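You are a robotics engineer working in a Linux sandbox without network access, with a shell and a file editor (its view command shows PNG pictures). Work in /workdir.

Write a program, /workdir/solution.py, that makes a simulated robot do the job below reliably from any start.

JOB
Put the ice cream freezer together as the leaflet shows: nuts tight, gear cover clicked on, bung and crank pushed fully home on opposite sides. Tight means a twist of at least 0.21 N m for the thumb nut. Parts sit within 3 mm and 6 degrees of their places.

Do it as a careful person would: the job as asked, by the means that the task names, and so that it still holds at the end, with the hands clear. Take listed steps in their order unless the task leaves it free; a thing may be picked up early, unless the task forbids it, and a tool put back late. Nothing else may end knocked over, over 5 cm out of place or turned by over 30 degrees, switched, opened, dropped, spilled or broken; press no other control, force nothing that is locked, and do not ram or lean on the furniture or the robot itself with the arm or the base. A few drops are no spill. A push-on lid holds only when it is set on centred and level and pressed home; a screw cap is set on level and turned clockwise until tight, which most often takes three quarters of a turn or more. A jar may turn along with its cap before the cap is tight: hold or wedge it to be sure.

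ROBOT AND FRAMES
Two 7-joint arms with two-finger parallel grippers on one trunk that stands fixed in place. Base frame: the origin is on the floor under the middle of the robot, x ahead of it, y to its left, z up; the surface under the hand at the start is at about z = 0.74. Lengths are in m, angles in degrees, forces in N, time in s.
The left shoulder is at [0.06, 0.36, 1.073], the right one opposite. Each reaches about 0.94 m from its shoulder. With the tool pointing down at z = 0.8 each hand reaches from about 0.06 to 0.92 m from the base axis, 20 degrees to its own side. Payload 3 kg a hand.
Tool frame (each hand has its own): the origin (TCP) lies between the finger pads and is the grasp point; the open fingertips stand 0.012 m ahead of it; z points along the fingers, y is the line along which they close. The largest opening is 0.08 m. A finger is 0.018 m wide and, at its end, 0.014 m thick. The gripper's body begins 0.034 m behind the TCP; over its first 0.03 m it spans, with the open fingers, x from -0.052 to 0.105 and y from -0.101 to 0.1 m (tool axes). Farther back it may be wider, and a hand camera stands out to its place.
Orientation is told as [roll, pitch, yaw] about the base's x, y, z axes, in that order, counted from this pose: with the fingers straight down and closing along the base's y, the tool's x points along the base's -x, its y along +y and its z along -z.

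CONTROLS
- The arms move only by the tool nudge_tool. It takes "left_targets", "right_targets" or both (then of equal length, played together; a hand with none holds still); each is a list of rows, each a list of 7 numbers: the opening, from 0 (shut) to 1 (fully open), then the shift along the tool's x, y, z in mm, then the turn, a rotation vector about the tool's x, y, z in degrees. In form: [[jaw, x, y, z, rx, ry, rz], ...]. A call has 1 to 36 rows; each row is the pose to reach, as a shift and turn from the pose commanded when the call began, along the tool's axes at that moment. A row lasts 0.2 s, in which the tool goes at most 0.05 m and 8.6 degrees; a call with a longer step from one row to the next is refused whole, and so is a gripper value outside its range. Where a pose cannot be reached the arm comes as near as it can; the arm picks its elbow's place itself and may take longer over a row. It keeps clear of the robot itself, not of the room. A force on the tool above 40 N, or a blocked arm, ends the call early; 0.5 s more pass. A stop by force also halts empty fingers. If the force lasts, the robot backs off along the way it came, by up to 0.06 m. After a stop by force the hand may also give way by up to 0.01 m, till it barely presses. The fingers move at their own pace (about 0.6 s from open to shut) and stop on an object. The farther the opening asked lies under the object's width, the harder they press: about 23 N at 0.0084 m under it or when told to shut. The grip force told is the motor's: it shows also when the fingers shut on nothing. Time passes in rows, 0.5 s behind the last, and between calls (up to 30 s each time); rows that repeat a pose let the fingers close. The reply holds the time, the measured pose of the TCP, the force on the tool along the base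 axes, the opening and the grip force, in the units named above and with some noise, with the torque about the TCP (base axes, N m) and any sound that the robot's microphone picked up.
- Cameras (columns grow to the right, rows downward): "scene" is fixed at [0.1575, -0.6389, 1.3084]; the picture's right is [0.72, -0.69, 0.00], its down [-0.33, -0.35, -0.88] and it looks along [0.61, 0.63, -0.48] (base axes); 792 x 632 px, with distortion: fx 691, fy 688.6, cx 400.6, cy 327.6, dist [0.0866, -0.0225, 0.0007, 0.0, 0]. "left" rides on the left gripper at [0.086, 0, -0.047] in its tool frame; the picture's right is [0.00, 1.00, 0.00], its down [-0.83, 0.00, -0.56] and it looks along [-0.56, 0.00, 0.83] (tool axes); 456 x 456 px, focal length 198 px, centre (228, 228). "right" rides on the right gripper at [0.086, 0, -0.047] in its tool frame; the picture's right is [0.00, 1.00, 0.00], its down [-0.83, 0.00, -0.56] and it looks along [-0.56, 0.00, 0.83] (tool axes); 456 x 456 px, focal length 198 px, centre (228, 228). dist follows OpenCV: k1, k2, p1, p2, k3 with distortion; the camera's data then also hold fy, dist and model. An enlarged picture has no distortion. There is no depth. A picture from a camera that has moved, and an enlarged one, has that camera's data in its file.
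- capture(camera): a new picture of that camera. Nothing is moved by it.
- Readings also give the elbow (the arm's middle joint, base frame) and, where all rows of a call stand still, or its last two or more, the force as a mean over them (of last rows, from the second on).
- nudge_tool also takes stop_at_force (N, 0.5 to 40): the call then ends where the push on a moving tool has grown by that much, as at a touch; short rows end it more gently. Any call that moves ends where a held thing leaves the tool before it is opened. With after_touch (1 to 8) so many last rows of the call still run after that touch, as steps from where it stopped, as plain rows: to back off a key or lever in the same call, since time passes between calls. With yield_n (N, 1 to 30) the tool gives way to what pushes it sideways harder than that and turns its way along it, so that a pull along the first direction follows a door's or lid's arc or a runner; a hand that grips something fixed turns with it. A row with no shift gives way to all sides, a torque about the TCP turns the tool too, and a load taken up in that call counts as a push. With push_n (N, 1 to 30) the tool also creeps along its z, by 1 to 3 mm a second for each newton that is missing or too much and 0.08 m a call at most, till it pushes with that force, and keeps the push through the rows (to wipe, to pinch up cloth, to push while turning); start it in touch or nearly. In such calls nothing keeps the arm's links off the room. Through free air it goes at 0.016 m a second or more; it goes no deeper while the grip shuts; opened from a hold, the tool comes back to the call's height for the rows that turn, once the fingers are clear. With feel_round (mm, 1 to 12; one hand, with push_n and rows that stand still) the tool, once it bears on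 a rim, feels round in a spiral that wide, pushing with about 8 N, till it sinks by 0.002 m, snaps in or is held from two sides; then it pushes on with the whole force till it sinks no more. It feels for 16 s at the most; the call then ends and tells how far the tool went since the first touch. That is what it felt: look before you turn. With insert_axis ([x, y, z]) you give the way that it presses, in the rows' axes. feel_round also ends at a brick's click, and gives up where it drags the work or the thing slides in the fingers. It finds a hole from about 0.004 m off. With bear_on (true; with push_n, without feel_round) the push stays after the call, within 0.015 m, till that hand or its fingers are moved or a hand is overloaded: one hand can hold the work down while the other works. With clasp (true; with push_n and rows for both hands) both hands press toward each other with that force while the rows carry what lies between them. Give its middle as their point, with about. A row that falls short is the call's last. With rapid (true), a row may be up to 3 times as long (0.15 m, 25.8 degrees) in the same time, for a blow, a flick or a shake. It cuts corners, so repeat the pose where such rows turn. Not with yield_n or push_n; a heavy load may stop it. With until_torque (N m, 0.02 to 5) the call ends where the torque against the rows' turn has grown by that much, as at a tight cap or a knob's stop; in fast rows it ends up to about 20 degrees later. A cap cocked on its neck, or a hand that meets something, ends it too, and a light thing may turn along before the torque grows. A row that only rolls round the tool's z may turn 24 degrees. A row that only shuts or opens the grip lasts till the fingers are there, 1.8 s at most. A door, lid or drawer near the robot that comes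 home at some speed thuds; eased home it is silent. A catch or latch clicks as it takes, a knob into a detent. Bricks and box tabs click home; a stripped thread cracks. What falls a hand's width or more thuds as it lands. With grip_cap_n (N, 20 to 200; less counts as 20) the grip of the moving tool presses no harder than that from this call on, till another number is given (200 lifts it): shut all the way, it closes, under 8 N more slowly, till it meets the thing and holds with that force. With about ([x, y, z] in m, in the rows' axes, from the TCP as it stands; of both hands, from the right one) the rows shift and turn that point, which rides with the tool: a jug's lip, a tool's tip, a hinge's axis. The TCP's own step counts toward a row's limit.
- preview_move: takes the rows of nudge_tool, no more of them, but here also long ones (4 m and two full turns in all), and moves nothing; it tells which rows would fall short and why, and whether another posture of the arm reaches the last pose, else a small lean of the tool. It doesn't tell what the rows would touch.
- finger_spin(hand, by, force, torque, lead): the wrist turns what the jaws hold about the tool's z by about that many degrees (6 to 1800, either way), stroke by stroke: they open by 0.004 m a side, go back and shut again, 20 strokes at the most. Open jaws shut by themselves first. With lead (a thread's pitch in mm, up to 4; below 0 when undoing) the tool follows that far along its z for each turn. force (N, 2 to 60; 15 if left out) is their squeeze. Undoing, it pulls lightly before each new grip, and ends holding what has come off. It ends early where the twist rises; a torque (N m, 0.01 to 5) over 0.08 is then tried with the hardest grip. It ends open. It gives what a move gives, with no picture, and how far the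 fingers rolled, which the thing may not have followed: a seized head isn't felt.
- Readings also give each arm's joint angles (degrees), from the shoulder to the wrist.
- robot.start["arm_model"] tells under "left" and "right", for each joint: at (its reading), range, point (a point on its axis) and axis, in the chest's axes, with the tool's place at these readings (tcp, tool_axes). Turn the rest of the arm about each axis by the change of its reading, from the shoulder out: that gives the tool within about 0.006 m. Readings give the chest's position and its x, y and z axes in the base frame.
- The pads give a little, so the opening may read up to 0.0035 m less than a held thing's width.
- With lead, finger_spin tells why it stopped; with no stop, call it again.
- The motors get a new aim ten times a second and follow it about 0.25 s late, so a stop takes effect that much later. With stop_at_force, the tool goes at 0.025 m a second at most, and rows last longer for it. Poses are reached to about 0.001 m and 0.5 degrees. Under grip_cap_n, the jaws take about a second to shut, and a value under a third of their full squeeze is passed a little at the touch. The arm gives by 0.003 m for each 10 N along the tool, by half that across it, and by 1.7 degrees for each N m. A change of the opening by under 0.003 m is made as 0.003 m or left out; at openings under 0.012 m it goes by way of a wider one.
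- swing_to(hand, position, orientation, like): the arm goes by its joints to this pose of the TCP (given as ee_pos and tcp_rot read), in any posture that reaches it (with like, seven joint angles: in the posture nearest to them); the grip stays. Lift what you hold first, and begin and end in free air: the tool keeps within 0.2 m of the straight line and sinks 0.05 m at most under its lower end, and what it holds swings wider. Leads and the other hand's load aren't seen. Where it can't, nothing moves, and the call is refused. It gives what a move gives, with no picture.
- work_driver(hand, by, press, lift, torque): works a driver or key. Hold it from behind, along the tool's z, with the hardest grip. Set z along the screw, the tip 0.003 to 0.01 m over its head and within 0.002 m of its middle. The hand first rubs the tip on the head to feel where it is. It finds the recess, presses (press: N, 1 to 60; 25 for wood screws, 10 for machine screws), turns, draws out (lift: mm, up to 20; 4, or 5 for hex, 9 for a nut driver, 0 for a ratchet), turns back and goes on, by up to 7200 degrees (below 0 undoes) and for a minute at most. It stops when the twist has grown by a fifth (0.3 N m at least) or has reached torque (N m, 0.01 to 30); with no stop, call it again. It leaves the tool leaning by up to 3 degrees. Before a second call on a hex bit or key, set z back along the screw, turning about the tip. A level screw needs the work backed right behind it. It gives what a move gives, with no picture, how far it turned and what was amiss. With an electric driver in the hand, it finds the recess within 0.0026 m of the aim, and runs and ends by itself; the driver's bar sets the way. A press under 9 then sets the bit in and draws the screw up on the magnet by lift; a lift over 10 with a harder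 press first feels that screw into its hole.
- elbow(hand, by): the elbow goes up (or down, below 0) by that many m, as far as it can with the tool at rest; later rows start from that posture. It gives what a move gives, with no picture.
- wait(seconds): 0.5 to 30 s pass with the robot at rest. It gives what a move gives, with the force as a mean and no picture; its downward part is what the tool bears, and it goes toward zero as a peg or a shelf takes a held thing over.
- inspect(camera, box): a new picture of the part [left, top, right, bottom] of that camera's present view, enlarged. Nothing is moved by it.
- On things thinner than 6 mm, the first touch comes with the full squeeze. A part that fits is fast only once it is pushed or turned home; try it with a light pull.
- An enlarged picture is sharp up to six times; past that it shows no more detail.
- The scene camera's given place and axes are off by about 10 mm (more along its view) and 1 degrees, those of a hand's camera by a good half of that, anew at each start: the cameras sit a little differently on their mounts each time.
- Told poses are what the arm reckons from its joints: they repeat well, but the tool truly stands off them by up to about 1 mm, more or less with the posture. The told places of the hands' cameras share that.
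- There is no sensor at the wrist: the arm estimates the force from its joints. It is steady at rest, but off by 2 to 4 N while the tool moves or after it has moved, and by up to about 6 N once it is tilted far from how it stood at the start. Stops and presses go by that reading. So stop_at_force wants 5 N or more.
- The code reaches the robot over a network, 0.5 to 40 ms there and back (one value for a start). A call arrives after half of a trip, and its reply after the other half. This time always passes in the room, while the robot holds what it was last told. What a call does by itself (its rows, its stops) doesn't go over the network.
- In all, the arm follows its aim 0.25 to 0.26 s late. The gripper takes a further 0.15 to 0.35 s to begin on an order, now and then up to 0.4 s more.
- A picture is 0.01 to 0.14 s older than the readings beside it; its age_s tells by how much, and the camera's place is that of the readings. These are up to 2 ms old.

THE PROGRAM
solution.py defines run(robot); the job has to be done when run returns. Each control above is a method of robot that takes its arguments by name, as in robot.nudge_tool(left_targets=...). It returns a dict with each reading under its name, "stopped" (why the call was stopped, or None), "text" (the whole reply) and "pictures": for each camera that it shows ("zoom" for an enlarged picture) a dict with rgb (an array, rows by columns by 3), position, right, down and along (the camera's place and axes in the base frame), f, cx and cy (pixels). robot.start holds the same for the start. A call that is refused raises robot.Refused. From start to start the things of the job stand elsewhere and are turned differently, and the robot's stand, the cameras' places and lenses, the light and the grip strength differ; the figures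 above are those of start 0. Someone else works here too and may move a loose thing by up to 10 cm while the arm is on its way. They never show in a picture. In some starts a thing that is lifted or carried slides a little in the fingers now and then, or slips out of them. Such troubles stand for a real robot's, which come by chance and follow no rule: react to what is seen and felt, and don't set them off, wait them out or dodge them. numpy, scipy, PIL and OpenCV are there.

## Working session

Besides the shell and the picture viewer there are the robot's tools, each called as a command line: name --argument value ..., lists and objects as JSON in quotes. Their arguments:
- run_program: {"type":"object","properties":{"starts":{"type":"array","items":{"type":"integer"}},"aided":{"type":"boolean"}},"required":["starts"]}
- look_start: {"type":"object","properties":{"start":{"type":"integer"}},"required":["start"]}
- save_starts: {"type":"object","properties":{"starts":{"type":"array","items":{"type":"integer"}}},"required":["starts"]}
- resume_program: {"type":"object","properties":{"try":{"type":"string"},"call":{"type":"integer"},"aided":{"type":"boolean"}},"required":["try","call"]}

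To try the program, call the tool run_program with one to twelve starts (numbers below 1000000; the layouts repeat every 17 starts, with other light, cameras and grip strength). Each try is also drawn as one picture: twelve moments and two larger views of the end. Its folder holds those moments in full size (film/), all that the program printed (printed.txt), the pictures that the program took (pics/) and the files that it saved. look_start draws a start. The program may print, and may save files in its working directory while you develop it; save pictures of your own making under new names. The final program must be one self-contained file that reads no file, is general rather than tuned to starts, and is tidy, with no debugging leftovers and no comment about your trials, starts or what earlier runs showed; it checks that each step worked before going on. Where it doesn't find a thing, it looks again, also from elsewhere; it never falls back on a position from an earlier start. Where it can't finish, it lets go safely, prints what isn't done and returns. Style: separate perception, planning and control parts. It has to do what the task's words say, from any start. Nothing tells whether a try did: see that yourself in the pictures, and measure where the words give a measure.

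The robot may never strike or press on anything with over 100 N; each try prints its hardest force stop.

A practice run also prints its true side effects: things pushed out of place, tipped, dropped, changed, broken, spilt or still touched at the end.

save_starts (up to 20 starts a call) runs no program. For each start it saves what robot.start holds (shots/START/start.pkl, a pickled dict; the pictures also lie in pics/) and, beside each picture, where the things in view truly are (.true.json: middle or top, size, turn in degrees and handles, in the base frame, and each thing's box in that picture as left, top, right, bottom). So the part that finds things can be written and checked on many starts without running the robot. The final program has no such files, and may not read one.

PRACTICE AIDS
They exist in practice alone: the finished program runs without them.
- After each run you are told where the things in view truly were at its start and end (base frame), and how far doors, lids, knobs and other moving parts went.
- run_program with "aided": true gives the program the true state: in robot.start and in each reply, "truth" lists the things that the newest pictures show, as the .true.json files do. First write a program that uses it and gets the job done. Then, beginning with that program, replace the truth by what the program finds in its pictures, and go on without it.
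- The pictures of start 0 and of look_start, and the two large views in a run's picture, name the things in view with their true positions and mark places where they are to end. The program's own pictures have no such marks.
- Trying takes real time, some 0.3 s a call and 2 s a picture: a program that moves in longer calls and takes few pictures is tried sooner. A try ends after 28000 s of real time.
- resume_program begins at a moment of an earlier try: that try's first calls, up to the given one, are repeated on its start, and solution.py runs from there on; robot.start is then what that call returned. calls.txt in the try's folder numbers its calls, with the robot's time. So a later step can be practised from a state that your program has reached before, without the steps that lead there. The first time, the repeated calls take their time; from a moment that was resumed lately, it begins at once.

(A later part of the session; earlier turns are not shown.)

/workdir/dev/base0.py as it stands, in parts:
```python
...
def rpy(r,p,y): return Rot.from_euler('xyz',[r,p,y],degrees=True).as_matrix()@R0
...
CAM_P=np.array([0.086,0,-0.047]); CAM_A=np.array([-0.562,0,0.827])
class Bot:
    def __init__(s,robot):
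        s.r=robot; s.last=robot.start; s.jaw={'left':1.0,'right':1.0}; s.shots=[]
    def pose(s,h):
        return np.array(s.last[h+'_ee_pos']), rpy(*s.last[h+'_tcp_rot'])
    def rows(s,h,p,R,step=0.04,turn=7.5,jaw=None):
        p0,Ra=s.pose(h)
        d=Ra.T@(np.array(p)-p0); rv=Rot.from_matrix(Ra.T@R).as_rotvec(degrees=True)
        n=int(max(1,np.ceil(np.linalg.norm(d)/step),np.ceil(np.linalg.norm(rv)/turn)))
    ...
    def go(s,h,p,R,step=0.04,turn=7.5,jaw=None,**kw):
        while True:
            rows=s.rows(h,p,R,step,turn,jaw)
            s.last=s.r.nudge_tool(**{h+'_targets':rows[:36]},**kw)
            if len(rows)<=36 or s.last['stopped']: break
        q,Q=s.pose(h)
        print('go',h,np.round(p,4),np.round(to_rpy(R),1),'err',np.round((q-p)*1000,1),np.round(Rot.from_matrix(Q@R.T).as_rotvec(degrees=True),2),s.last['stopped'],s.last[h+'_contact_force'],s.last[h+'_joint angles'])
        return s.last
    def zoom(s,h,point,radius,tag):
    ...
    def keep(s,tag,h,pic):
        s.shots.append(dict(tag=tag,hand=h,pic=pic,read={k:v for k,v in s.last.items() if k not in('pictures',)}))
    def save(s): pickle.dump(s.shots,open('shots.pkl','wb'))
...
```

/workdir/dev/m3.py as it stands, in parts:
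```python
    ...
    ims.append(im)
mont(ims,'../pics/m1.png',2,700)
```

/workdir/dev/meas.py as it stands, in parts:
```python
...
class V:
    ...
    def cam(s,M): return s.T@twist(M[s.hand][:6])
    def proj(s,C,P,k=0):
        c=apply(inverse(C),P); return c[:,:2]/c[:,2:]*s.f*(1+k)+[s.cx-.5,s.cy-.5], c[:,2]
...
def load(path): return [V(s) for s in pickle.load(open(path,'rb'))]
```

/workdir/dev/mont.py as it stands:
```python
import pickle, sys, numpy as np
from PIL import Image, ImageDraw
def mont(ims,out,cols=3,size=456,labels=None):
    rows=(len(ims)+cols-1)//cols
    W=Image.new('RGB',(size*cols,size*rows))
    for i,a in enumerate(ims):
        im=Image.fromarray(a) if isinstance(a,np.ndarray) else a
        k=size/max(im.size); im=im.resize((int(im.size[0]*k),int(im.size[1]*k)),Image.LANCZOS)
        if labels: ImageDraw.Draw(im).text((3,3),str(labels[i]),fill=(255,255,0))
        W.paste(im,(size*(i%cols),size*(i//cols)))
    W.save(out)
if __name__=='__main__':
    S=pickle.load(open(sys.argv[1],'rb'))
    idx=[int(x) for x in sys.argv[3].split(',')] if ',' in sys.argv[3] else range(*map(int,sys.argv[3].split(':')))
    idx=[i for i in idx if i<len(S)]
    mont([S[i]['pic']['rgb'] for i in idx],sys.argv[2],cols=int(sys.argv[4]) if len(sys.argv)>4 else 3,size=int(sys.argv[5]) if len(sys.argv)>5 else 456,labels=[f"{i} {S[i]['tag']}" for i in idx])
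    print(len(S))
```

View /workdir/pics/m1.png

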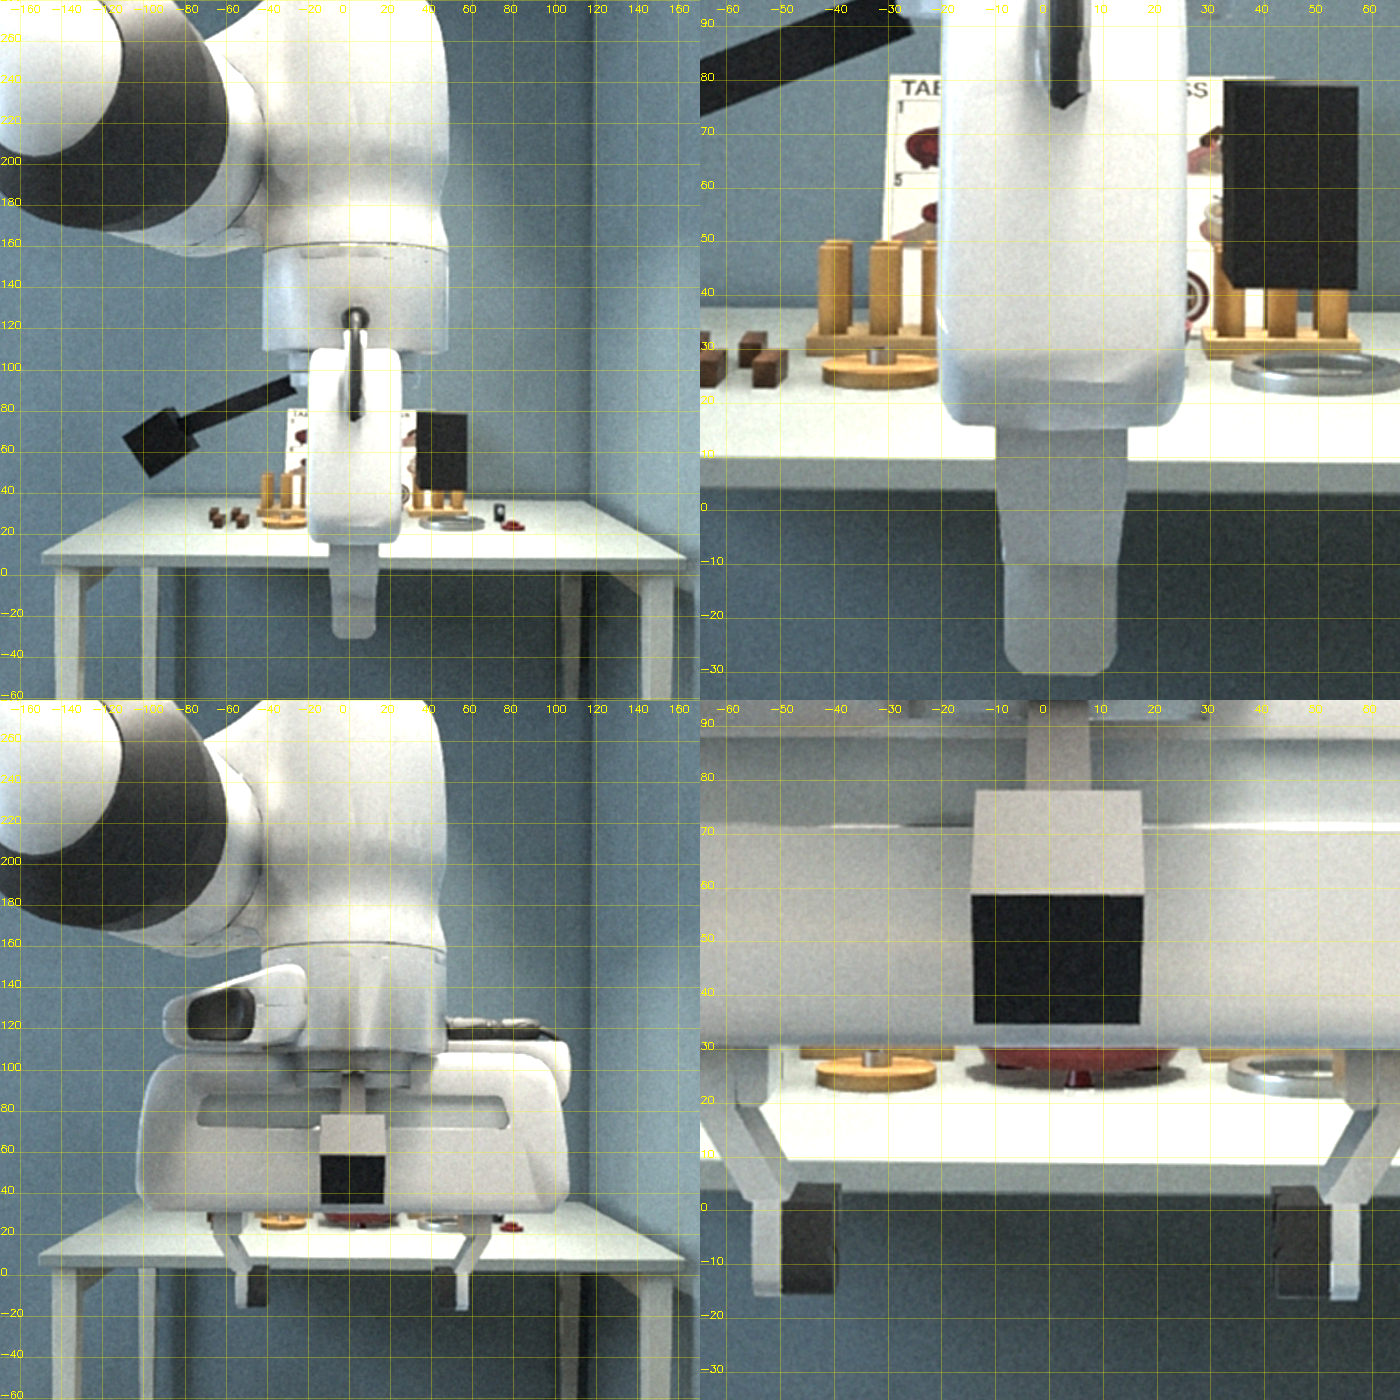

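```bash
cd /workdir/dev; cat > e3.py <<'EOF'
def run(robot):
    b=Bot(robot)
    p,R=b.pose('left'); C=[p,R]
    def mv(d,rv=(0,0,0),n=1,hold=0,**kw):
        rows=[[1]+list(np.array(d)*k/n)+list(np.array(rv)*k/n) for k in range(1,n+1)]
        rows+=[rows[-1]]*hold
        b.last=robot.nudge_tool(left_targets=rows,**kw)
        C[0]=C[0]+C[1]@np.array(d)/1000; C[1]=C[1]@Rot.from_rotvec(rv,degrees=True).as_matrix()
        q,Q=b.pose('left')
        print(d,rv,n,hold,kw,'err',np.round((q-C[0])*1000,1),np.round(Rot.from_matrix(Q@C[1].T).as_rotvec(degrees=True),1),b.last['left_contact_force'],b.last['clock'])
    mv((-130,-150,50),n=6)
    for k in range(3): mv((0,0,0))
    for k in range(6): mv((0.2,0,0))
    for k in range(6): mv((0,0.2,0))
    for k in range(4): mv((0,-0.5,0))
    for k in range(4): mv((0,0,0),(0,0,0.2))
    for k in range(4): mv((0,0,5),n=3)
    mv((0,0,-20),n=2,hold=4)
    for k in range(3): mv((0,0,5),n=3,stop_at_force=8)
    mv((0,0,-20),n=2)
    mv((0,0,0),(0,0,-60),n=8)
    mv((0,0,0),hold=5)
    mv((0,0,0),(0,0,60),n=8)
    mv((100,0,0),n=3); mv((-100,0,0),n=3); mv((0,100,0),n=3); mv((0,-100,0),n=3)
    r=robot.preview_move(left_targets=[[1,-100,0,0,0,0,0],[1,-300,0,0,0,0,0]]); print(r.keys(),r['text'])
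    r=robot.capture(camera='left'); print(r.keys(),r['text'],{k:v for k,v in r['pictures']['left'].items() if k!='rgb'}); print(b.last['left_ee_pos'],b.last['left_tcp_rot'])
    r=robot.wait(seconds=0.5); print(r['text'])
EOF
cat base0.py e3.py > ../solution.py
```

```text
(no output)
```

run_program --starts '[0]'

```text
start 0: the program ran to its end; ended at 41 s after 43 calls; force stops 0; side effects: none; picture: runs/006_start0/film.png
truly, at the start (base frame, m): wooden freezer tub middle [0.77, 0.102, 0.839], turned -94.0 degrees; cream can middle [0.816, 0.296, 0.81], turned -102.0 degrees; dasher middle [0.861, 0.423, 0.841], turned -85.0 degrees; can lid middle [0.674, 0.299, 0.754], turned -87.0 degrees; gear frame middle [0.75, -0.122, 0.755], turned -95.0 degrees; drive gear middle [0.661, 0.439, 0.751], turned -73.0 degrees; freezer crank middle [0.599, -0.276, 0.752], turned -83.0 degrees; wooden bung middle [0.583, 0.291, 0.75], turned -81.0 degrees; gear cover middle [0.788, -0.272, 0.761], turned 33.0 degrees; thumb nut middle [0.577, 0.187, 0.747], turned 31.0 degrees; thumb nut middle [0.595, 0.122, 0.747], turned -29.0 degrees
truly, at the end (base frame, m): wooden freezer tub middle [0.77, 0.102, 0.839], turned -94.0 degrees; cream can middle [0.816, 0.296, 0.81], turned -102.0 degrees; dasher middle [0.861, 0.423, 0.841], turned -85.0 degrees; can lid middle [0.674, 0.299, 0.754], turned -87.0 degrees; gear frame middle [0.75, -0.122, 0.755], turned -95.0 degrees; drive gear middle [0.661, 0.439, 0.751], turned -73.0 degrees; freezer crank middle [0.599, -0.276, 0.752], turned -83.0 degrees; wooden bung middle [0.583, 0.291, 0.75], turned -81.0 degrees; gear cover middle [0.788, -0.272, 0.761], turned 33.0 degrees; thumb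 nut middle [0.577, 0.187, 0.747], turned 31.0 degrees; thumb nut middle [0.595, 0.122, 0.747], turned -29.0 degrees
 0 {} err [ 0.5 -0.4  0.1] [0.  0.  0.3] [-0.9, 0.0, 1.1] 23.8
(0, 0, -20) (0, 0, 0) 2 4 {} err [ 0.1 -0.3  0.2] [0.  0.  0.3] [-1.6, 0.6, -2.0] 25.5
(0, 0, 5) (0, 0, 0) 3 0 {'stop_at_force': 8} err [ 0.1 -0.1  0.1] [0.  0.  0.3] [-1.3, 0.2, 0.8] 26.6
(0, 0, 5) (0, 0, 0) 3 0 {'stop_at_force': 8} err [ 0.5 -0.2 -0. ] [0.  0.  0.3] [-1.4, 0.7, 1.0] 27.8
(0, 0, 5) (0, 0, 0) 3 0 {'stop_at_force': 8} err [ 0.3 -0.3  0.2] [0.  0.  0.3] [-0.6, 0.8, 1.3] 28.9
(0, 0, -20) (0, 0, 0) 2 0 {} err [ 0.2 -0.3  0.1] [-0.  -0.1  0.3] [-1.0, -0.3, -1.1] 29.8
(0, 0, 0) (0, 0, -60) 8 0 {} err [ 0.4 -0.4  0.6] [ 0.  -0.1  0.1] [-0.5, 1.0, -0.3] 31.9
(0, 0, 0) (0, 0, 0) 1 5 {} err [ 0.4 -0.2  0.6] [ 0.  -0.1 -0.1] [-0.5, 1.2, -0.3] 33.6
(0, 0, 0) (0, 0, 60) 8 0 {} err [ 0.1 -0.6  0.2] [-0.1  0.  -0.2] [-0.8, -0.5, 0.2] 35.7
(100, 0, 0) (0, 0, 0) 3 0 {} err [-0.3  0.6 -0.3] [-0.1 -0.2  0.1] [1.4, -0.8, 0.3] 36.8
(-100, 0, 0) (0, 0, 0) 3 0 {} err [ 0.6 -0.1  0.1] [-0.1  0.1  0. ] [-2.3, 0.4, 0.5] 37.9
(0, 100, 0) (0, 0, 0) 3 0 {} err [ 0.4 -0.2  0.3] [-0.2 -0.1 -0. ] [-0.5, -1.2, -1.1] 39.0
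(0, -100, 0) (0, 0, 0) 3 0 {} err [ 0.7 -0.7 -0.2] [0.  0.  0.1] [-1.6, 1.0, 0.8] 40.1
dict_keys(['stopped', 'text', 'left hand would fall short', 'pictures']) left hand would fall short: row 2 (row 2: the arm is stretched; short by 0.132 m and 0.0 degrees; no clear posture reaches the last pose from here)
dict_keys(['stopped', 'text', 'taken', 'pictures']) taken {'position': array([0.5602, 0.133 , 1.0815]), 'right': array([0.0133, 0.9999, 0.0014]), 'down': array([ 0.8269, -0.0118,  0.5622]), 'along': array([ 0.5622, -0.0063, -0.8269]), 'f': 197.8, 'cx': 228.0, 'cy': 228.0, 'age_s': 0.024}
[0.6458, 0.1315, 1.034] [0.0, 0.0, -0.7]
clock: 41.1
left_ee_pos: [0.6456, 0.1319, 1.034]
left_tcp_rot: [-0.1, 0.0, -0.7]
left_contact_force: [-1.7, 0.4, 0.9]
left_mean force: [-1.73, 0.5, 0.96]
left_wrist_torque: [-0.02, -0.37, 0.01]
left_finger_gap: 0.0799
left_grip_force: 0.1
left_joint angles: [11.2, 15.9, 11.1, 103.4, -3.3, 61.0, 22.7]
left_elbow: [0.2181, 0.3132, 1.3549]
right_ee_pos: [0.6625, -0.1934, 1.1393]
right_tcp_rot: [0.0, -0.1, -0.1]
right_contact_force: [-1.1, -1.0, 0.3]
right_mean force: [-1.12, -1.07, 0.28]
right_wrist_torque: [0.04, -0.15, 0.04]
right_finger_gap: 0.0799
right_grip_force: 0.0
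right_joint angles: [11.3, 11.7, 4.6, 93.4, -1.0, 74.9, 16.2]
right_elbow: [0.2, -0.325, 1.366]
chest position: [0.0002, -0.0001, 1.073]
chest axes: [[1.0, 0.0, 0.0], [0.0, 1.0, 0.0], [0.0, 0.0, 1.0]]
```

```bash
cd /workdir; cat $(ls -d runs/* | tail -1)/printed.txt | head -56 | cut -c1-400
```

```text
(-130, -150, 50) (0, 0, 0) 6 0 {} err [-0.3  1.2  1. ] [0. 0. 0.] [-1.8, -1.1, -0.8] 2.5
(0, 0, 0) (0, 0, 0) 1 0 {} err [-0.4 -0.4 -0.3] [0. 0. 0.] [-1.7, 0.2, 0.1] 4.0
(0, 0, 0) (0, 0, 0) 1 0 {} err [-0.3 -0.3 -0.2] [0. 0. 0.] [-1.6, 0.1, 0.0] 4.7
(0, 0, 0) (0, 0, 0) 1 0 {} err [-0.3 -0.3 -0.2] [0. 0. 0.] [-1.5, 0.2, 0.0] 5.3
(0.2, 0, 0) (0, 0, 0) 1 0 {} err [-0.1 -0.3 -0.2] [0. 0. 0.] [-1.5, 0.1, 0.0] 6.1
(0.2, 0, 0) (0, 0, 0) 1 0 {} err [ 0.1 -0.3 -0.2] [0. 0. 0.] [-1.5, 0.2, 0.0] 6.8
(0.2, 0, 0) (0, 0, 0) 1 0 {} err [ 0.3 -0.3 -0.2] [0. 0. 0.] [-1.6, 0.2, 0.0] 7.5
(0.2, 0, 0) (0, 0, 0) 1 0 {} err [ 0.5 -0.3 -0.2] [0. 0. 0.] [-1.6, 0.1, 0.0] 8.2
(0.2, 0, 0) (0, 0, 0) 1 0 {} err [ 0.7 -0.3 -0.2] [0. 0. 0.] [-1.5, 0.1, -0.1] 8.9
(0.2, 0, 0) (0, 0, 0) 1 0 {} err [ 0.9 -0.3 -0.2] [0. 0. 0.] [-1.5, 0.1, 0.0] 9.6
(0, 0.2, 0) (0, 0, 0) 1 0 {} err [0.1 0.4 0. ] [0. 0. 0.] [-1.1, -0.3, 0.1] 10.3
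(0, 0.2, 0) (0, 0, 0) 1 0 {} err [0.1 0.1 0. ] [0. 0. 0.] [-1.3, -0.5, 0.2] 11.0
(0, 0.2, 0) (0, 0, 0) 1 0 {} err [ 0.1 -0.1  0. ] [0. 0. 0.] [-1.3, -0.4, 0.1] 11.7
(0, 0.2, 0) (0, 0, 0) 1 0 {} err [ 0.1 -0.2  0. ] [0. 0. 0.] [-1.2, -0.3, 0.2] 12.4
(0, 0.2, 0) (0, 0, 0) 1 0 {} err [ 0.1 -0.5  0. ] [0. 0. 0.] [-1.1, -0.3, 0.2] 13.1
(0, 0.2, 0) (0, 0, 0) 1 0 {} err [ 0.1 -0.7  0. ] [0. 0. 0.] [-1.3, -0.3, 0.1] 13.8
(0, -0.5, 0) (0, 0, 0) 1 0 {} err [ 0.1 -0.2  0. ] [0. 0. 0.] [-1.1, -0.4, 0.1] 14.5
(0, -0.5, 0) (0, 0, 0) 1 0 {} err [0.1 0.3 0. ] [0. 0. 0.] [-1.2, -0.4, 0.1] 15.2
(0, -0.5, 0) (0, 0, 0) 1 0 {} err [ 0.2 -0.7 -0.3] [0. 0. 0.] [-1.4, 0.3, -0.1] 15.9
(0, -0.5, 0) (0, 0, 0) 1 0 {} err [ 0.2 -0.1 -0.3] [0. 0. 0.] [-1.4, 0.4, -0.2] 16.6
(0, 0, 0) (0, 0, 0.2) 1 0 {} err [ 0.2 -0.2 -0.2] [0.  0.  0.2] [-1.4, 0.3, -0.1] 17.3
(0, 0, 0) (0, 0, 0.2) 1 0 {} err [ 0.2 -0.1 -0.2] [ 0.   0.  -0.1] [-1.3, 0.2, -0.5] 18.0
(0, 0, 0) (0, 0, 0.2) 1 0 {} err [ 0.2 -0.1 -0.2] [0.  0.  0.1] [-1.4, 0.2, -0.6] 18.7
(0, 0, 0) (0, 0, 0.2) 1 0 {} err [ 0.2 -0.2 -0.2] [0.  0.  0.3] [-1.3, 0.2, -0.6] 19.4
(0, 0, 5) (0, 0, 0) 3 0 {} err [ 0.2 -0.3 -0.3] [0.  0.  0.3] [-1.1, 0.4, 0.3] 20.5
(0, 0, 5) (0, 0, 0) 3 0 {} err [ 0.3 -0.3 -0.1] [0.  0.  0.3] [-0.8, -0.1, 0.9] 21.6
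(0, 0, 5) (0, 0, 0) 3 0 {} err [ 0.3 -0.1  0.2] [0.  0.  0.3] [-1.0, 0.2, 1.0] 22.7
(0, 0, 5) (0, 0, 0) 3 0 {} err [ 0.5 -0.4  0.1] [0.  0.  0.3] [-0.9, 0.0, 1.1] 23.8
(0, 0, -20) (0, 0, 0) 2 4 {} err [ 0.1 -0.3  0.2] [0.  0.  0.3] [-1.6, 0.6, -2.0] 25.5
(0, 0, 5) (0, 0, 0) 3 0 {'stop_at_force': 8} err [ 0.1 -0.1  0.1] [0.  0.  0.3] [-1.3, 0.2, 0.8] 26.6
(0, 0, 5) (0, 0, 0) 3 0 {'stop_at_force': 8} err [ 0.5 -0.2 -0. ] [0.  0.  0.3] [-1.4, 0.7, 1.0] 27.8
(0, 0, 5) (0, 0, 0) 3 0 {'stop_at_force': 8} err [ 0.3 -0.3  0.2] [0.  0.  0.3] [-0.6, 0.8, 1.3] 28.9
(0, 0, -20) (0, 0, 0) 2 0 {} err [ 0.2 -0.3  0.1] [-0.  -0.1  0.3] [-1.0, -0.3, -1.1] 29.8
(0, 0, 0) (0, 0, -60) 8 0 {} err [ 0.4 -0.4  0.6] [ 0.  -0.1  0.1] [-0.5, 1.0, -0.3] 31.9
(0, 0, 0) (0, 0, 0) 1 5 {} err [ 0.4 -0.2  0.6] [ 0.  -0.1 -0.1] [-0.5, 1.2, -0.3] 33.6
(0, 0, 0) (0, 0, 60) 8 0 {} err [ 0.1 -0.6  0.2] [-0.1  0.  -0.2] [-0.8, -0.5, 0.2] 35.7
(100, 0, 0) (0, 0, 0) 3 0 {} err [-0.3  0.6 -0.3] [-0.1 -0.2  0.1] [1.4, -0.8, 0.3] 36.8
(-100, 0, 0) (0, 0, 0) 3 0 {} err [ 0.6 -0.1  0.1] [-0.1  0.1  0. ] [-2.3, 0.4, 0.5] 37.9
(0, 100, 0) (0, 0, 0) 3 0 {} err [ 0.4 -0.2  0.3] [-0.2 -0.1 -0. ] [-0.5, -1.2, -1.1] 39.0
(0, -100, 0) (0, 0, 0) 3 0 {} err [ 0.7 -0.7 -0.2] [0.  0.  0.1] [-1.6, 1.0, 0.8] 40.1
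dict_keys(['stopped', 'text', 'left hand would fall short', 'pictures']) left hand would fall short: row 2 (row 2: the arm is stretched; short by 0.132 m and 0.0 degrees; no clear posture reaches the last pose from here)
dict_keys(['stopped', 'text', 'taken', 'pictures']) taken {'position': array([0.5602, 0.133 , 1.0815]), 'right': array([0.0133, 0.9999, 0.0014]), 'down': array([ 0.8269, -0.0118,  0.5622]), 'along': array([ 0.5622, -0.0063, -0.8269]), 'f': 197.8, 'cx': 228.0, 'cy': 228.0, 'age_s': 0.024}
[0.6458, 0.1315, 1.034] [0.0, 0.0, -0.7]
clock: 41.1
left_ee_pos: [0.6456, 0.1319, 1.034]
left_tcp_rot: [-0.1, 0.0, -0.7]
left_contact_force: [-1.7, 0.4, 0.9]
left_mean force: [-1.73, 0.5, 0.96]
left_wrist_torque: [-0.02, -0.37, 0.01]
left_finger_gap: 0.0799
left_grip_force: 0.1
left_joint angles: [11.2, 15.9, 11.1, 103.4, -3.3, 61.0, 22.7]
left_elbow: [0.2181, 0.3132, 1.3549]
right_ee_pos: [0.6625, -0.1934, 1.1393]
right_tcp_rot: [0.0, -0.1, -0.1]
right_contact_force: [-1.1, -1.0, 0.3]
```

```bash
cd /workdir/dev; cat > e4.py <<'EOF'
def run(robot):
    b=Bot(robot)
    views={'left':[([0.60,0.42,1.12],0,0),([0.66,0.30,1.12],-70,0),([0.66,0.12,1.12],45,10)],
           'right':[([0.62,-0.32,1.12],0,0),([0.66,-0.17,1.12],70,0),([0.62,-0.02,1.12],-45,10)]}
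    park={'left':[0.45,0.42,1.12],'right':[0.45,-0.42,1.12]}
    b.go('right',park['right'],rpy(0,0,0))
    T={}
    for h in ('left','right'):
        for p,yaw,pitch in views[h]:
            b.go(h,p,rpy(0,pitch,yaw)); robot.wait(seconds=0.5)
            a=robot.capture(camera=h); b.keep('wide',h,a['pictures'][h])
            for t in a['truth']: T[t['name']+str(t['centre']) if 'nut' in t['name'] else t['name']]=t
            a=robot.inspect(camera=h,box=[78,40,378,340]); b.keep('mid',h,a['pictures']['zoom'])
            b.zoom(h,T['wooden freezer tub']['centre'],0.16,'tub')
            n='can lid' if h=='left' else 'gear frame'
            if n in T: b.zoom(h,T[n]['centre'],0.07 if h=='left' else 0.13,n)
        b.go(h,park[h],rpy(0,0,0))
    b.shots[0]['all']=list(T.values())
    b.save()
EOF
sed -i 's/^        print(.go./        if VERB: print("go"/; s/^class Bot:/VERB=False\nclass Bot:/; /if not s.shots: print/d' base0.py; cat base0.py e4.py > ../solution.py
```

```text
(no output)
```

run_program --starts '[0,1,2,4,6,9,11,12,13,14,15,20]' --aided true

```text
start 0: the program ran to its end; ended at 29 s after 39 calls; force stops 0; side effects: none; picture: runs/007_start0/film.png
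truly, at the start (base frame, m): wooden freezer tub middle [0.77, 0.102, 0.839], turned -94.0 degrees; cream can middle [0.816, 0.296, 0.81], turned -102.0 degrees; dasher middle [0.861, 0.423, 0.841], turned -85.0 degrees; can lid middle [0.674, 0.299, 0.754], turned -87.0 degrees; gear frame middle [0.75, -0.122, 0.755], turned -95.0 degrees; drive gear middle [0.661, 0.439, 0.751], turned -73.0 degrees; freezer crank middle [0.599, -0.276, 0.752], turned -83.0 degrees; wooden bung middle [0.583, 0.291, 0.75], turned -81.0 degrees; gear cover middle [0.788, -0.272, 0.761], turned 33.0 degrees; thumb nut middle [0.577, 0.187, 0.747], turned 31.0 degrees; thumb nut middle [0.595, 0.122, 0.747], turned -29.0 degrees
truly, at the end (base frame, m): wooden freezer tub middle [0.77, 0.102, 0.839], turned -94.0 degrees; cream can middle [0.816, 0.296, 0.81], turned -102.0 degrees; dasher middle [0.861, 0.423, 0.841], turned -85.0 degrees; can lid middle [0.674, 0.299, 0.754], turned -87.0 degrees; gear frame middle [0.75, -0.122, 0.755], turned -95.0 degrees; drive gear middle [0.661, 0.439, 0.751], turned -73.0 degrees; freezer crank middle [0.599, -0.276, 0.752], turned -83.0 degrees; wooden bung middle [0.583, 0.291, 0.75], turned -81.0 degrees; gear cover middle [0.788, -0.272, 0.761], turned 33.0 degrees; thumb nut middle [0.577, 0.187, 0.747], turned 31.0 degrees; thumb nut middle [0.595, 0.122, 0.747], turned -29.0 degrees

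start 1: the program ran to its end; ended at 31 s after 39 calls; force stops 0; side effects: none; picture: runs/007_start1/film.png
truly, at the start (base frame, m): wooden freezer tub middle [0.806, 0.104, 0.839], turned -84.0 degrees; cream can middle [0.8, 0.302, 0.81], turned -78.0 degrees; dasher middle [0.79, 0.429, 0.841], turned -96.0 degrees; can lid middle [0.666, 0.331, 0.754], turned -91.0 degrees; gear frame middle [0.747, -0.123, 0.755], turned -82.0 degrees; drive gear middle [0.587, 0.436, 0.751], turned -82.0 degrees; freezer crank middle [0.684, -0.297, 0.752], turned -68.0 degrees; wooden bung middle [0.592, 0.221, 0.75], turned -92.0 degrees; gear cover middle [0.838, -0.323, 0.761], turned -13.0 degrees; thumb nut middle [0.595, 0.16, 0.747], turned -4.0 degrees; thumb nut middle [0.584, 0.031, 0.747], turned -2.0 degrees
truly, at the end (base frame, m): wooden freezer tub middle [0.806, 0.104, 0.839], turned -84.0 degrees; cream can middle [0.8, 0.302, 0.81], turned -78.0 degrees; dasher middle [0.79, 0.429, 0.841], turned -96.0 degrees; can lid middle [0.666, 0.331, 0.754], turned -91.0 degrees; gear frame middle [0.747, -0.123, 0.755], turned -82.0 degrees; drive gear middle [0.587, 0.436, 0.751], turned -82.0 degrees; freezer crank middle [0.684, -0.297, 0.752], turned -68.0 degrees; wooden bung middle [0.592, 0.221, 0.75], turned -92.0 degrees; gear cover middle [0.838, -0.323, 0.761], turned -13.0 degrees; thumb nut middle [0.595, 0.16, 0.747], turned -4.0 degrees; thumb nut middle [0.584, 0.031, 0.747], turned -2.0 degrees

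start 2: the program ran to its end; ended at 31 s after 39 calls; force stops 0; side effects: none; picture: runs/007_start2/film.png
truly, at the start (base frame, m): wooden freezer tub middle [0.811, 0.087, 0.839], turned -97.0 degrees; cream can middle [0.772, 0.303, 0.81], turned -100.0 degrees; dasher middle [0.796, 0.458, 0.841], turned -129.0 degrees; can lid middle [0.61, 0.335, 0.754], turned -72.0 degrees; gear frame middle [0.759, -0.146, 0.755], turned -91.0 degrees; drive gear middle [0.659, 0.486, 0.751], turned -108.0 degrees; freezer crank middle [0.722, -0.274, 0.752], turned -95.0 degrees; wooden bung middle [0.637, 0.233, 0.75], turned -115.0 degrees; gear cover middle [0.852, -0.31, 0.761], turned -12.0 degrees; thumb nut middle [0.563, 0.184, 0.747], turned -26.0 degrees; thumb nut middle [0.643, 0.032, 0.747], turned 0.0 degrees
truly, at the end (base frame, m): wooden freezer tub middle [0.811, 0.087, 0.839], turned -97.0 degrees; cream can middle [0.772, 0.303, 0.81], turned -100.0 degrees; dasher middle [0.796, 0.458, 0.841], turned -129.0 degrees; can lid middle [0.61, 0.335, 0.754], turned -72.0 degrees; gear frame middle [0.759, -0.146, 0.755], turned -91.0 degrees; drive gear middle [0.659, 0.486, 0.751], turned -108.0 degrees; freezer crank middle [0.722, -0.274, 0.752], turned -95.0 degrees; wooden bung middle [0.637, 0.233, 0.75], turned -115.0 degrees; gear cover middle [0.852, -0.31, 0.761], turned -12.0 degrees; thumb nut middle [0.563, 0.184, 0.747], turned -26.0 degrees; thumb nut middle [0.643, 0.032, 0.747], turned 0.0 degrees

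start 4: the program ran to its end; ended at 31 s after 39 calls; force stops 0; side effects: none; picture: runs/007_start4/film.png
truly, at the start (base frame, m): wooden freezer tub middle [0.771, 0.109, 0.839], turned -82.0 degrees; cream can middle [0.822, 0.306, 0.81], turned -95.0 degrees; dasher middle [0.837, 0.444, 0.841], turned -95.0 degrees; can lid middle [0.671, 0.331, 0.754], turned -94.0 degrees; gear frame middle [0.807, -0.126, 0.755], turned -92.0 degrees; drive gear middle [0.701, 0.479, 0.751], turned -73.0 degrees; freezer crank middle [0.719, -0.28, 0.752], turned -100.0 degrees; wooden bung middle [0.598, 0.237, 0.75], turned -123.0 degrees; gear cover middle [0.921, -0.296, 0.761], turned -22.0 degrees; thumb nut middle [0.579, 0.151, 0.747], turned 18.0 degrees; thumb nut middle [0.567, 0.065, 0.747], turned 16.0 degrees
truly, at the end (base frame, m): wooden freezer tub middle [0.771, 0.109, 0.839], turned -82.0 degrees; cream can middle [0.822, 0.306, 0.81], turned -95.0 degrees; dasher middle [0.837, 0.444, 0.841], turned -95.0 degrees; can lid middle [0.671, 0.331, 0.754], turned -94.0 degrees; gear frame middle [0.807, -0.126, 0.755], turned -92.0 degrees; drive gear middle [0.701, 0.479, 0.751], turned -73.0 degrees; freezer crank middle [0.719, -0.28, 0.752], turned -100.0 degrees; wooden bung middle [0.598, 0.237, 0.75], turned -123.0 degrees; gear cover middle [0.921, -0.296, 0.761], turned -22.0 degrees; thumb nut middle [0.579, 0.151, 0.747], turned 18.0 degrees; thumb nut middle [0.567, 0.065, 0.747], turned 16.0 degrees

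start 6: the program ran to its end; ended at 31 s after 39 calls; force stops 0; side effects: none; picture: runs/007_start6/film.png
truly, at the start (base frame, m): wooden freezer tub middle [0.765, 0.087, 0.839], turned -103.0 degrees; cream can middle [0.816, 0.3, 0.81], turned -71.0 degrees; dasher middle [0.91, 0.447, 0.841], turned -118.0 degrees; can lid middle [0.681, 0.3, 0.754], turned -86.0 degrees; gear frame middle [0.775, -0.149, 0.755], turned -90.0 degrees; drive gear middle [0.62, 0.436, 0.751], turned -95.0 degrees; freezer crank middle [0.608, -0.152, 0.752], turned -93.0 degrees; wooden bung middle [0.598, 0.29, 0.75], turned -99.0 degrees; gear cover middle [0.846, -0.301, 0.761], turned -4.0 degrees; thumb nut middle [0.566, 0.124, 0.747], turned -12.0 degrees; thumb nut middle [0.593, 0.008, 0.747], turned -19.0 degrees
truly, at the end (base frame, m): wooden freezer tub middle [0.765, 0.087, 0.839], turned -103.0 degrees; cream can middle [0.816, 0.3, 0.81], turned -71.0 degrees; dasher middle [0.91, 0.447, 0.841], turned -118.0 degrees; can lid middle [0.681, 0.3, 0.754], turned -86.0 degrees; gear frame middle [0.775, -0.149, 0.755], turned -90.0 degrees; drive gear middle [0.62, 0.436, 0.751], turned -95.0 degrees; freezer crank middle [0.608, -0.152, 0.752], turned -93.0 degrees; wooden bung middle [0.598, 0.29, 0.75], turned -99.0 degrees; gear cover middle [0.846, -0.301, 0.761], turned -4.0 degrees; thumb nut middle [0.566, 0.124, 0.747], turned -12.0 degrees; thumb nut middle [0.593, 0.008, 0.747], turned -19.0 degrees

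start 9: the program ran to its end; ended at 31 s after 39 calls; force stops 0; side effects: none; picture: runs/007_start9/film.png
truly, at the start (base frame, m): wooden freezer tub middle [0.805, 0.082, 0.839], turned -97.0 degrees; cream can middle [0.951, 0.278, 0.81], turned -92.0 degrees; dasher middle [0.778, 0.322, 0.841], turned -83.0 degrees; can lid middle [0.649, 0.325, 0.754], turned -96.0 degrees; gear frame middle [0.775, -0.149, 0.755], turned -90.0 degrees; drive gear middle [0.57, 0.434, 0.751], turned -92.0 degrees; freezer crank middle [0.709, -0.24, 0.752], turned -63.0 degrees; wooden bung middle [0.561, 0.25, 0.75], turned -100.0 degrees; gear cover middle [0.839, -0.3, 0.761], turned 3.0 degrees; thumb nut middle [0.558, 0.128, 0.747], turned -11.0 degrees; thumb nut middle [0.614, 0.124, 0.747], turned 11.0 degrees; dasher block middle [0.778, 0.322, 0.751], turned -83.0 degrees
truly, at the end (base frame, m): wooden freezer tub middle [0.805, 0.082, 0.839], turned -97.0 degrees; cream can middle [0.951, 0.278, 0.81], turned -92.0 degrees; dasher middle [0.778, 0.322, 0.841], turned -83.0 degrees; can lid middle [0.649, 0.325, 0.754], turned -96.0 degrees; gear frame middle [0.775, -0.149, 0.755], turned -90.0 degrees; drive gear middle [0.57, 0.434, 0.751], turned -92.0 degrees; freezer crank middle [0.709, -0.24, 0.752], turned -63.0 degrees; wooden bung middle [0.561, 0.25, 0.75], turned -100.0 degrees; gear cover middle [0.839, -0.3, 0.761], turned 3.0 degrees; thumb nut middle [0.558, 0.128, 0.747], turned -11.0 degrees; thumb nut middle [0.614, 0.124, 0.747], turned 11.0 degrees

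start 11: the program ran to its end; ended at 32 s after 39 calls; force stops 0; side effects: none; picture: runs/007_start11/film.png
truly, at the start (base frame, m): wooden freezer tub middle [0.752, 0.082, 0.839], turned -84.0 degrees; cream can middle [0.775, 0.306, 0.81], turned -105.0 degrees; dasher middle [0.791, 0.455, 0.841], turned -116.0 degrees; can lid middle [0.631, 0.356, 0.754], turned -95.0 degrees; gear frame middle [0.767, -0.137, 0.755], turned -87.0 degrees; drive gear middle [0.631, 0.467, 0.751], turned -81.0 degrees; freezer crank middle [0.694, -0.236, 0.752], turned -113.0 degrees; wooden bung middle [0.559, 0.254, 0.75], turned -93.0 degrees; gear cover middle [0.854, -0.298, 0.761], turned 25.0 degrees; thumb nut middle [0.681, 0.245, 0.747], turned 2.0 degrees; thumb nut middle [0.577, 0.106, 0.747], turned -31.0 degrees; dasher block middle [0.791, 0.455, 0.751], turned -116.0 degrees
truly, at the end (base frame, m): wooden freezer tub middle [0.752, 0.082, 0.839], turned -84.0 degrees; cream can middle [0.775, 0.306, 0.81], turned -105.0 degrees; dasher middle [0.791, 0.455, 0.841], turned -116.0 degrees; can lid middle [0.631, 0.356, 0.754], turned -95.0 degrees; gear frame middle [0.767, -0.137, 0.755], turned -87.0 degrees; drive gear middle [0.631, 0.467, 0.751], turned -81.0 degrees; freezer crank middle [0.694, -0.236, 0.752], turned -113.0 degrees; wooden bung middle [0.559, 0.254, 0.75], turned -93.0 degrees; gear cover middle [0.854, -0.298, 0.761], turned 25.0 degrees; thumb nut middle [0.681, 0.245, 0.747], turned 2.0 degrees; thumb nut middle [0.577, 0.106, 0.747], turned -31.0 degrees

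start 12: the program ran to its end; ended at 31 s after 39 calls; force stops 0; side effects: none; picture: runs/007_start12/film.png
truly, at the start (base frame, m): wooden freezer tub middle [0.788, 0.062, 0.839], turned -85.0 degrees; cream can middle [0.792, 0.278, 0.81], turned -82.0 degrees; dasher middle [0.877, 0.457, 0.841], turned -81.0 degrees; can lid middle [0.656, 0.347, 0.754], turned -91.0 degrees; gear frame middle [0.775, -0.149, 0.755], turned -90.0 degrees; drive gear middle [0.766, 0.49, 0.751], turned -78.0 degrees; freezer crank middle [0.672, -0.167, 0.752], turned -103.0 degrees; wooden bung middle [0.643, 0.228, 0.75], turned -100.0 degrees; gear cover middle [0.823, -0.313, 0.761], turned -12.0 degrees; thumb nut middle [0.62, 0.128, 0.747], turned -3.0 degrees; thumb nut middle [0.59, 0.077, 0.747], turned 32.0 degrees
truly, at the end (base frame, m): wooden freezer tub middle [0.788, 0.062, 0.839], turned -85.0 degrees; cream can middle [0.792, 0.278, 0.81], turned -82.0 degrees; dasher middle [0.877, 0.457, 0.841], turned -81.0 degrees; can lid middle [0.656, 0.347, 0.754], turned -91.0 degrees; gear frame middle [0.775, -0.149, 0.755], turned -90.0 degrees; drive gear middle [0.766, 0.49, 0.751], turned -78.0 degrees; freezer crank middle [0.672, -0.167, 0.752], turned -103.0 degrees; wooden bung middle [0.643, 0.228, 0.75], turned -100.0 degrees; gear cover middle [0.823, -0.313, 0.761], turned -12.0 degrees; thumb nut middle [0.62, 0.128, 0.747], turned -3.0 degrees; thumb nut middle [0.59, 0.077, 0.747], turned 32.0 degrees

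start 13: the program ran to its end; ended at 31 s after 39 calls; force stops 0; side effects: none; picture: runs/007_start13/film.png
truly, at the start (base frame, m): wooden freezer tub middle [0.787, 0.097, 0.839], turned -79.0 degrees; cream can middle [0.802, 0.298, 0.81], turned -99.0 degrees; dasher middle [0.822, 0.452, 0.841], turned -75.0 degrees; can lid middle [0.642, 0.351, 0.754], turned -72.0 degrees; gear frame middle [0.667, -0.161, 0.755], turned -98.0 degrees; drive gear middle [0.634, 0.474, 0.751], turned -91.0 degrees; freezer crank middle [0.628, -0.272, 0.752], turned -73.0 degrees; wooden bung middle [0.557, 0.244, 0.75], turned -108.0 degrees; gear cover middle [0.78, -0.322, 0.761], turned -15.0 degrees; thumb nut middle [0.605, 0.116, 0.747], turned -9.0 degrees; thumb nut middle [0.577, 0.002, 0.747], turned 3.0 degrees
truly, at the end (base frame, m): wooden freezer tub middle [0.787, 0.097, 0.839], turned -79.0 degrees; cream can middle [0.802, 0.298, 0.81], turned -99.0 degrees; dasher middle [0.822, 0.452, 0.841], turned -75.0 degrees; can lid middle [0.642, 0.351, 0.754], turned -72.0 degrees; gear frame middle [0.667, -0.161, 0.755], turned -98.0 degrees; drive gear middle [0.634, 0.474, 0.751], turned -91.0 degrees; freezer crank middle [0.628, -0.272, 0.752], turned -73.0 degrees; wooden bung middle [0.557, 0.244, 0.75], turned -108.0 degrees; gear cover middle [0.78, -0.322, 0.761], turned -15.0 degrees; thumb nut middle [0.605, 0.116, 0.747], turned -9.0 degrees; thumb nut middle [0.577, 0.002, 0.747], turned 3.0 degrees

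start 14: the program ran to its end; ended at 31 s after 39 calls; force stops 0; side effects: none; picture: runs/007_start14/film.png
truly, at the start (base frame, m): wooden freezer tub middle [0.792, 0.074, 0.839], turned -102.0 degrees; cream can middle [0.818, 0.277, 0.81], turned -95.0 degrees; dasher middle [0.839, 0.441, 0.841], turned -96.0 degrees; can lid middle [0.685, 0.32, 0.754], turned -75.0 degrees; gear frame middle [0.775, -0.149, 0.755], turned -90.0 degrees; drive gear middle [0.621, 0.459, 0.751], turned -113.0 degrees; freezer crank middle [0.628, -0.245, 0.752], turned -64.0 degrees; wooden bung middle [0.568, 0.257, 0.75], turned -78.0 degrees; gear cover middle [0.869, -0.308, 0.761], turned -8.0 degrees; thumb nut middle [0.569, 0.148, 0.747], turned 3.0 degrees; thumb nut middle [0.611, 0.053, 0.747], turned 26.0 degrees
truly, at the end (base frame, m): wooden freezer tub middle [0.792, 0.074, 0.839], turned -102.0 degrees; cream can middle [0.818, 0.277, 0.81], turned -95.0 degrees; dasher middle [0.839, 0.441, 0.841], turned -96.0 degrees; can lid middle [0.685, 0.32, 0.754], turned -75.0 degrees; gear frame middle [0.775, -0.149, 0.755], turned -90.0 degrees; drive gear middle [0.621, 0.459, 0.751], turned -113.0 degrees; freezer crank middle [0.628, -0.245, 0.752], turned -64.0 degrees; wooden bung middle [0.568, 0.257, 0.75], turned -78.0 degrees; gear cover middle [0.869, -0.308, 0.761], turned -8.0 degrees; thumb nut middle [0.569, 0.148, 0.747], turned 3.0 degrees; thumb nut middle [0.611, 0.053, 0.747], turned 26.0 degrees

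start 15: the program ran to its end; ended at 31 s after 39 calls; force stops 0; side effects: none; picture: runs/007_start15/film.png
truly, at the start (base frame, m): wooden freezer tub middle [0.786, 0.077, 0.839], turned -85.0 degrees; cream can middle [0.847, 0.308, 0.81], turned -94.0 degrees; dasher middle [0.863, 0.454, 0.841], turned -60.0 degrees; can lid middle [0.669, 0.331, 0.754], turned -98.0 degrees; gear frame middle [0.791, -0.142, 0.755], turned -90.0 degrees; drive gear middle [0.651, 0.435, 0.751], turned -94.0 degrees; freezer crank middle [0.712, -0.317, 0.752], turned -61.0 degrees; wooden bung middle [0.561, 0.14, 0.75], turned -67.0 degrees; gear cover middle [0.857, -0.311, 0.761], turned 15.0 degrees; thumb nut middle [0.624, 0.139, 0.747], turned -6.0 degrees; thumb nut middle [0.594, 0.05, 0.747], turned -15.0 degrees
truly, at the end (base frame, m): wooden freezer tub middle [0.786, 0.077, 0.839], turned -85.0 degrees; cream can middle [0.847, 0.308, 0.81], turned -94.0 degrees; dasher middle [0.863, 0.454, 0.841], turned -60.0 degrees; can lid middle [0.669, 0.331, 0.754], turned -98.0 degrees; gear frame middle [0.791, -0.142, 0.755], turned -90.0 degrees; drive gear middle [0.651, 0.435, 0.751], turned -94.0 degrees; freezer crank middle [0.712, -0.317, 0.752], turned -61.0 degrees; wooden bung middle [0.561, 0.14, 0.75], turned -67.0 degrees; gear cover middle [0.857, -0.311, 0.761], turned 15.0 degrees; thumb nut middle [0.624, 0.139, 0.747], turned -6.0 degrees; thumb nut middle [0.594, 0.05, 0.747], turned -15.0 degrees

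start 20: the program ran to its end; ended at 30 s after 39 calls; force stops 0; side effects: none; picture: runs/007_start20/film.png
truly, at the start (base frame, m): wooden freezer tub middle [0.774, 0.088, 0.839], turned -111.0 degrees; cream can middle [0.799, 0.3, 0.81], turned -89.0 degrees; dasher middle [0.789, 0.439, 0.841], turned -63.0 degrees; can lid middle [0.629, 0.34, 0.754], turned -104.0 degrees; gear frame middle [0.775, -0.149, 0.755], turned -90.0 degrees; drive gear middle [0.621, 0.471, 0.751], turned -99.0 degrees; freezer crank middle [0.654, -0.267, 0.752], turned -114.0 degrees; wooden bung middle [0.596, 0.151, 0.75], turned -85.0 degrees; gear cover middle [0.867, -0.292, 0.761], turned -9.0 degrees; thumb nut middle [0.554, 0.076, 0.747], turned 2.0 degrees; thumb nut middle [0.56, -0.007, 0.747], turned -6.0 degrees
truly, at the end (base frame, m): wooden freezer tub middle [0.774, 0.088, 0.839], turned -111.0 degrees; cream can middle [0.799, 0.3, 0.81], turned -89.0 degrees; dasher middle [0.789, 0.439, 0.841], turned -63.0 degrees; can lid middle [0.629, 0.34, 0.754], turned -104.0 degrees; gear frame middle [0.775, -0.149, 0.755], turned -90.0 degrees; drive gear middle [0.621, 0.471, 0.751], turned -99.0 degrees; freezer crank middle [0.654, -0.267, 0.752], turned -114.0 degrees; wooden bung middle [0.596, 0.151, 0.75], turned -85.0 degrees; gear cover middle [0.867, -0.292, 0.761], turned -9.0 degrees; thumb nut middle [0.554, 0.076, 0.747], turned 2.0 degrees; thumb nut middle [0.56, -0.007, 0.747], turned -6.0 degrees
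```

```bash
cd /workdir/dev; cat > m4.py <<'EOF'
from meas import *
import glob
ims=[];lab=[]
for s in [0,1,2,4,6,9,11,12,13,14,15,20]:
    S=pickle.load(open(f'../runs/007_start{s}/shots.pkl','rb'))
    m=[x for x in S if x['tag']=='mid']
    ims+= [m[1]['pic']['rgb'],m[3]['pic']['rgb']]; lab+=[s,s]
mont(ims,'../pics/m1.png',6,260,lab)
# table plane mosaic
out=[]
for s in [0,4,9,13]:
    VS=[v for v in load(f'../runs/007_start{s}/shots.pkl') if v.tag=='wide']
    M={'left':np.zeros(7),'right':np.zeros(7)}
    gy,gx=np.meshgrid(np.linspace(.9,-.9,720),np.linspace(1.35,.4,380))
    im=np.zeros((380,720,3),np.uint8)
    for v,m in ((VS[0],gy>0.05),(VS[3],gy<=0.05)):
        uv=v.proj(v.cam(M),np.c_[gx.ravel(),gy.ravel(),0*gx.ravel()+.74])[0].reshape(380,720,2).astype(np.float32)
        im[m]=cv2.remap(v.rgb,uv[...,0],uv[...,1],cv2.INTER_LINEAR)[m]
    for x in np.arange(.5,1.31,.1): r=int((1.35-x)/.95*379); im[r,::3]=255; cv2.putText(im,'%.1f'%x,(0,r),0,.4,(255,255,0))
    for y in np.arange(-.8,.81,.2): c=int((.9-y)/1.8*719); im[::3,c]=255; cv2.putText(im,'%.1f'%y,(c,375),0,.4,(255,255,0))
    out.append(im)
cv2.imwrite('../pics/m2.png',np.vstack([np.hstack(out[:2]),np.hstack(out[2:])])[...,::-1])
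EOF
python3 m4.py
```

```text
(no output)
```

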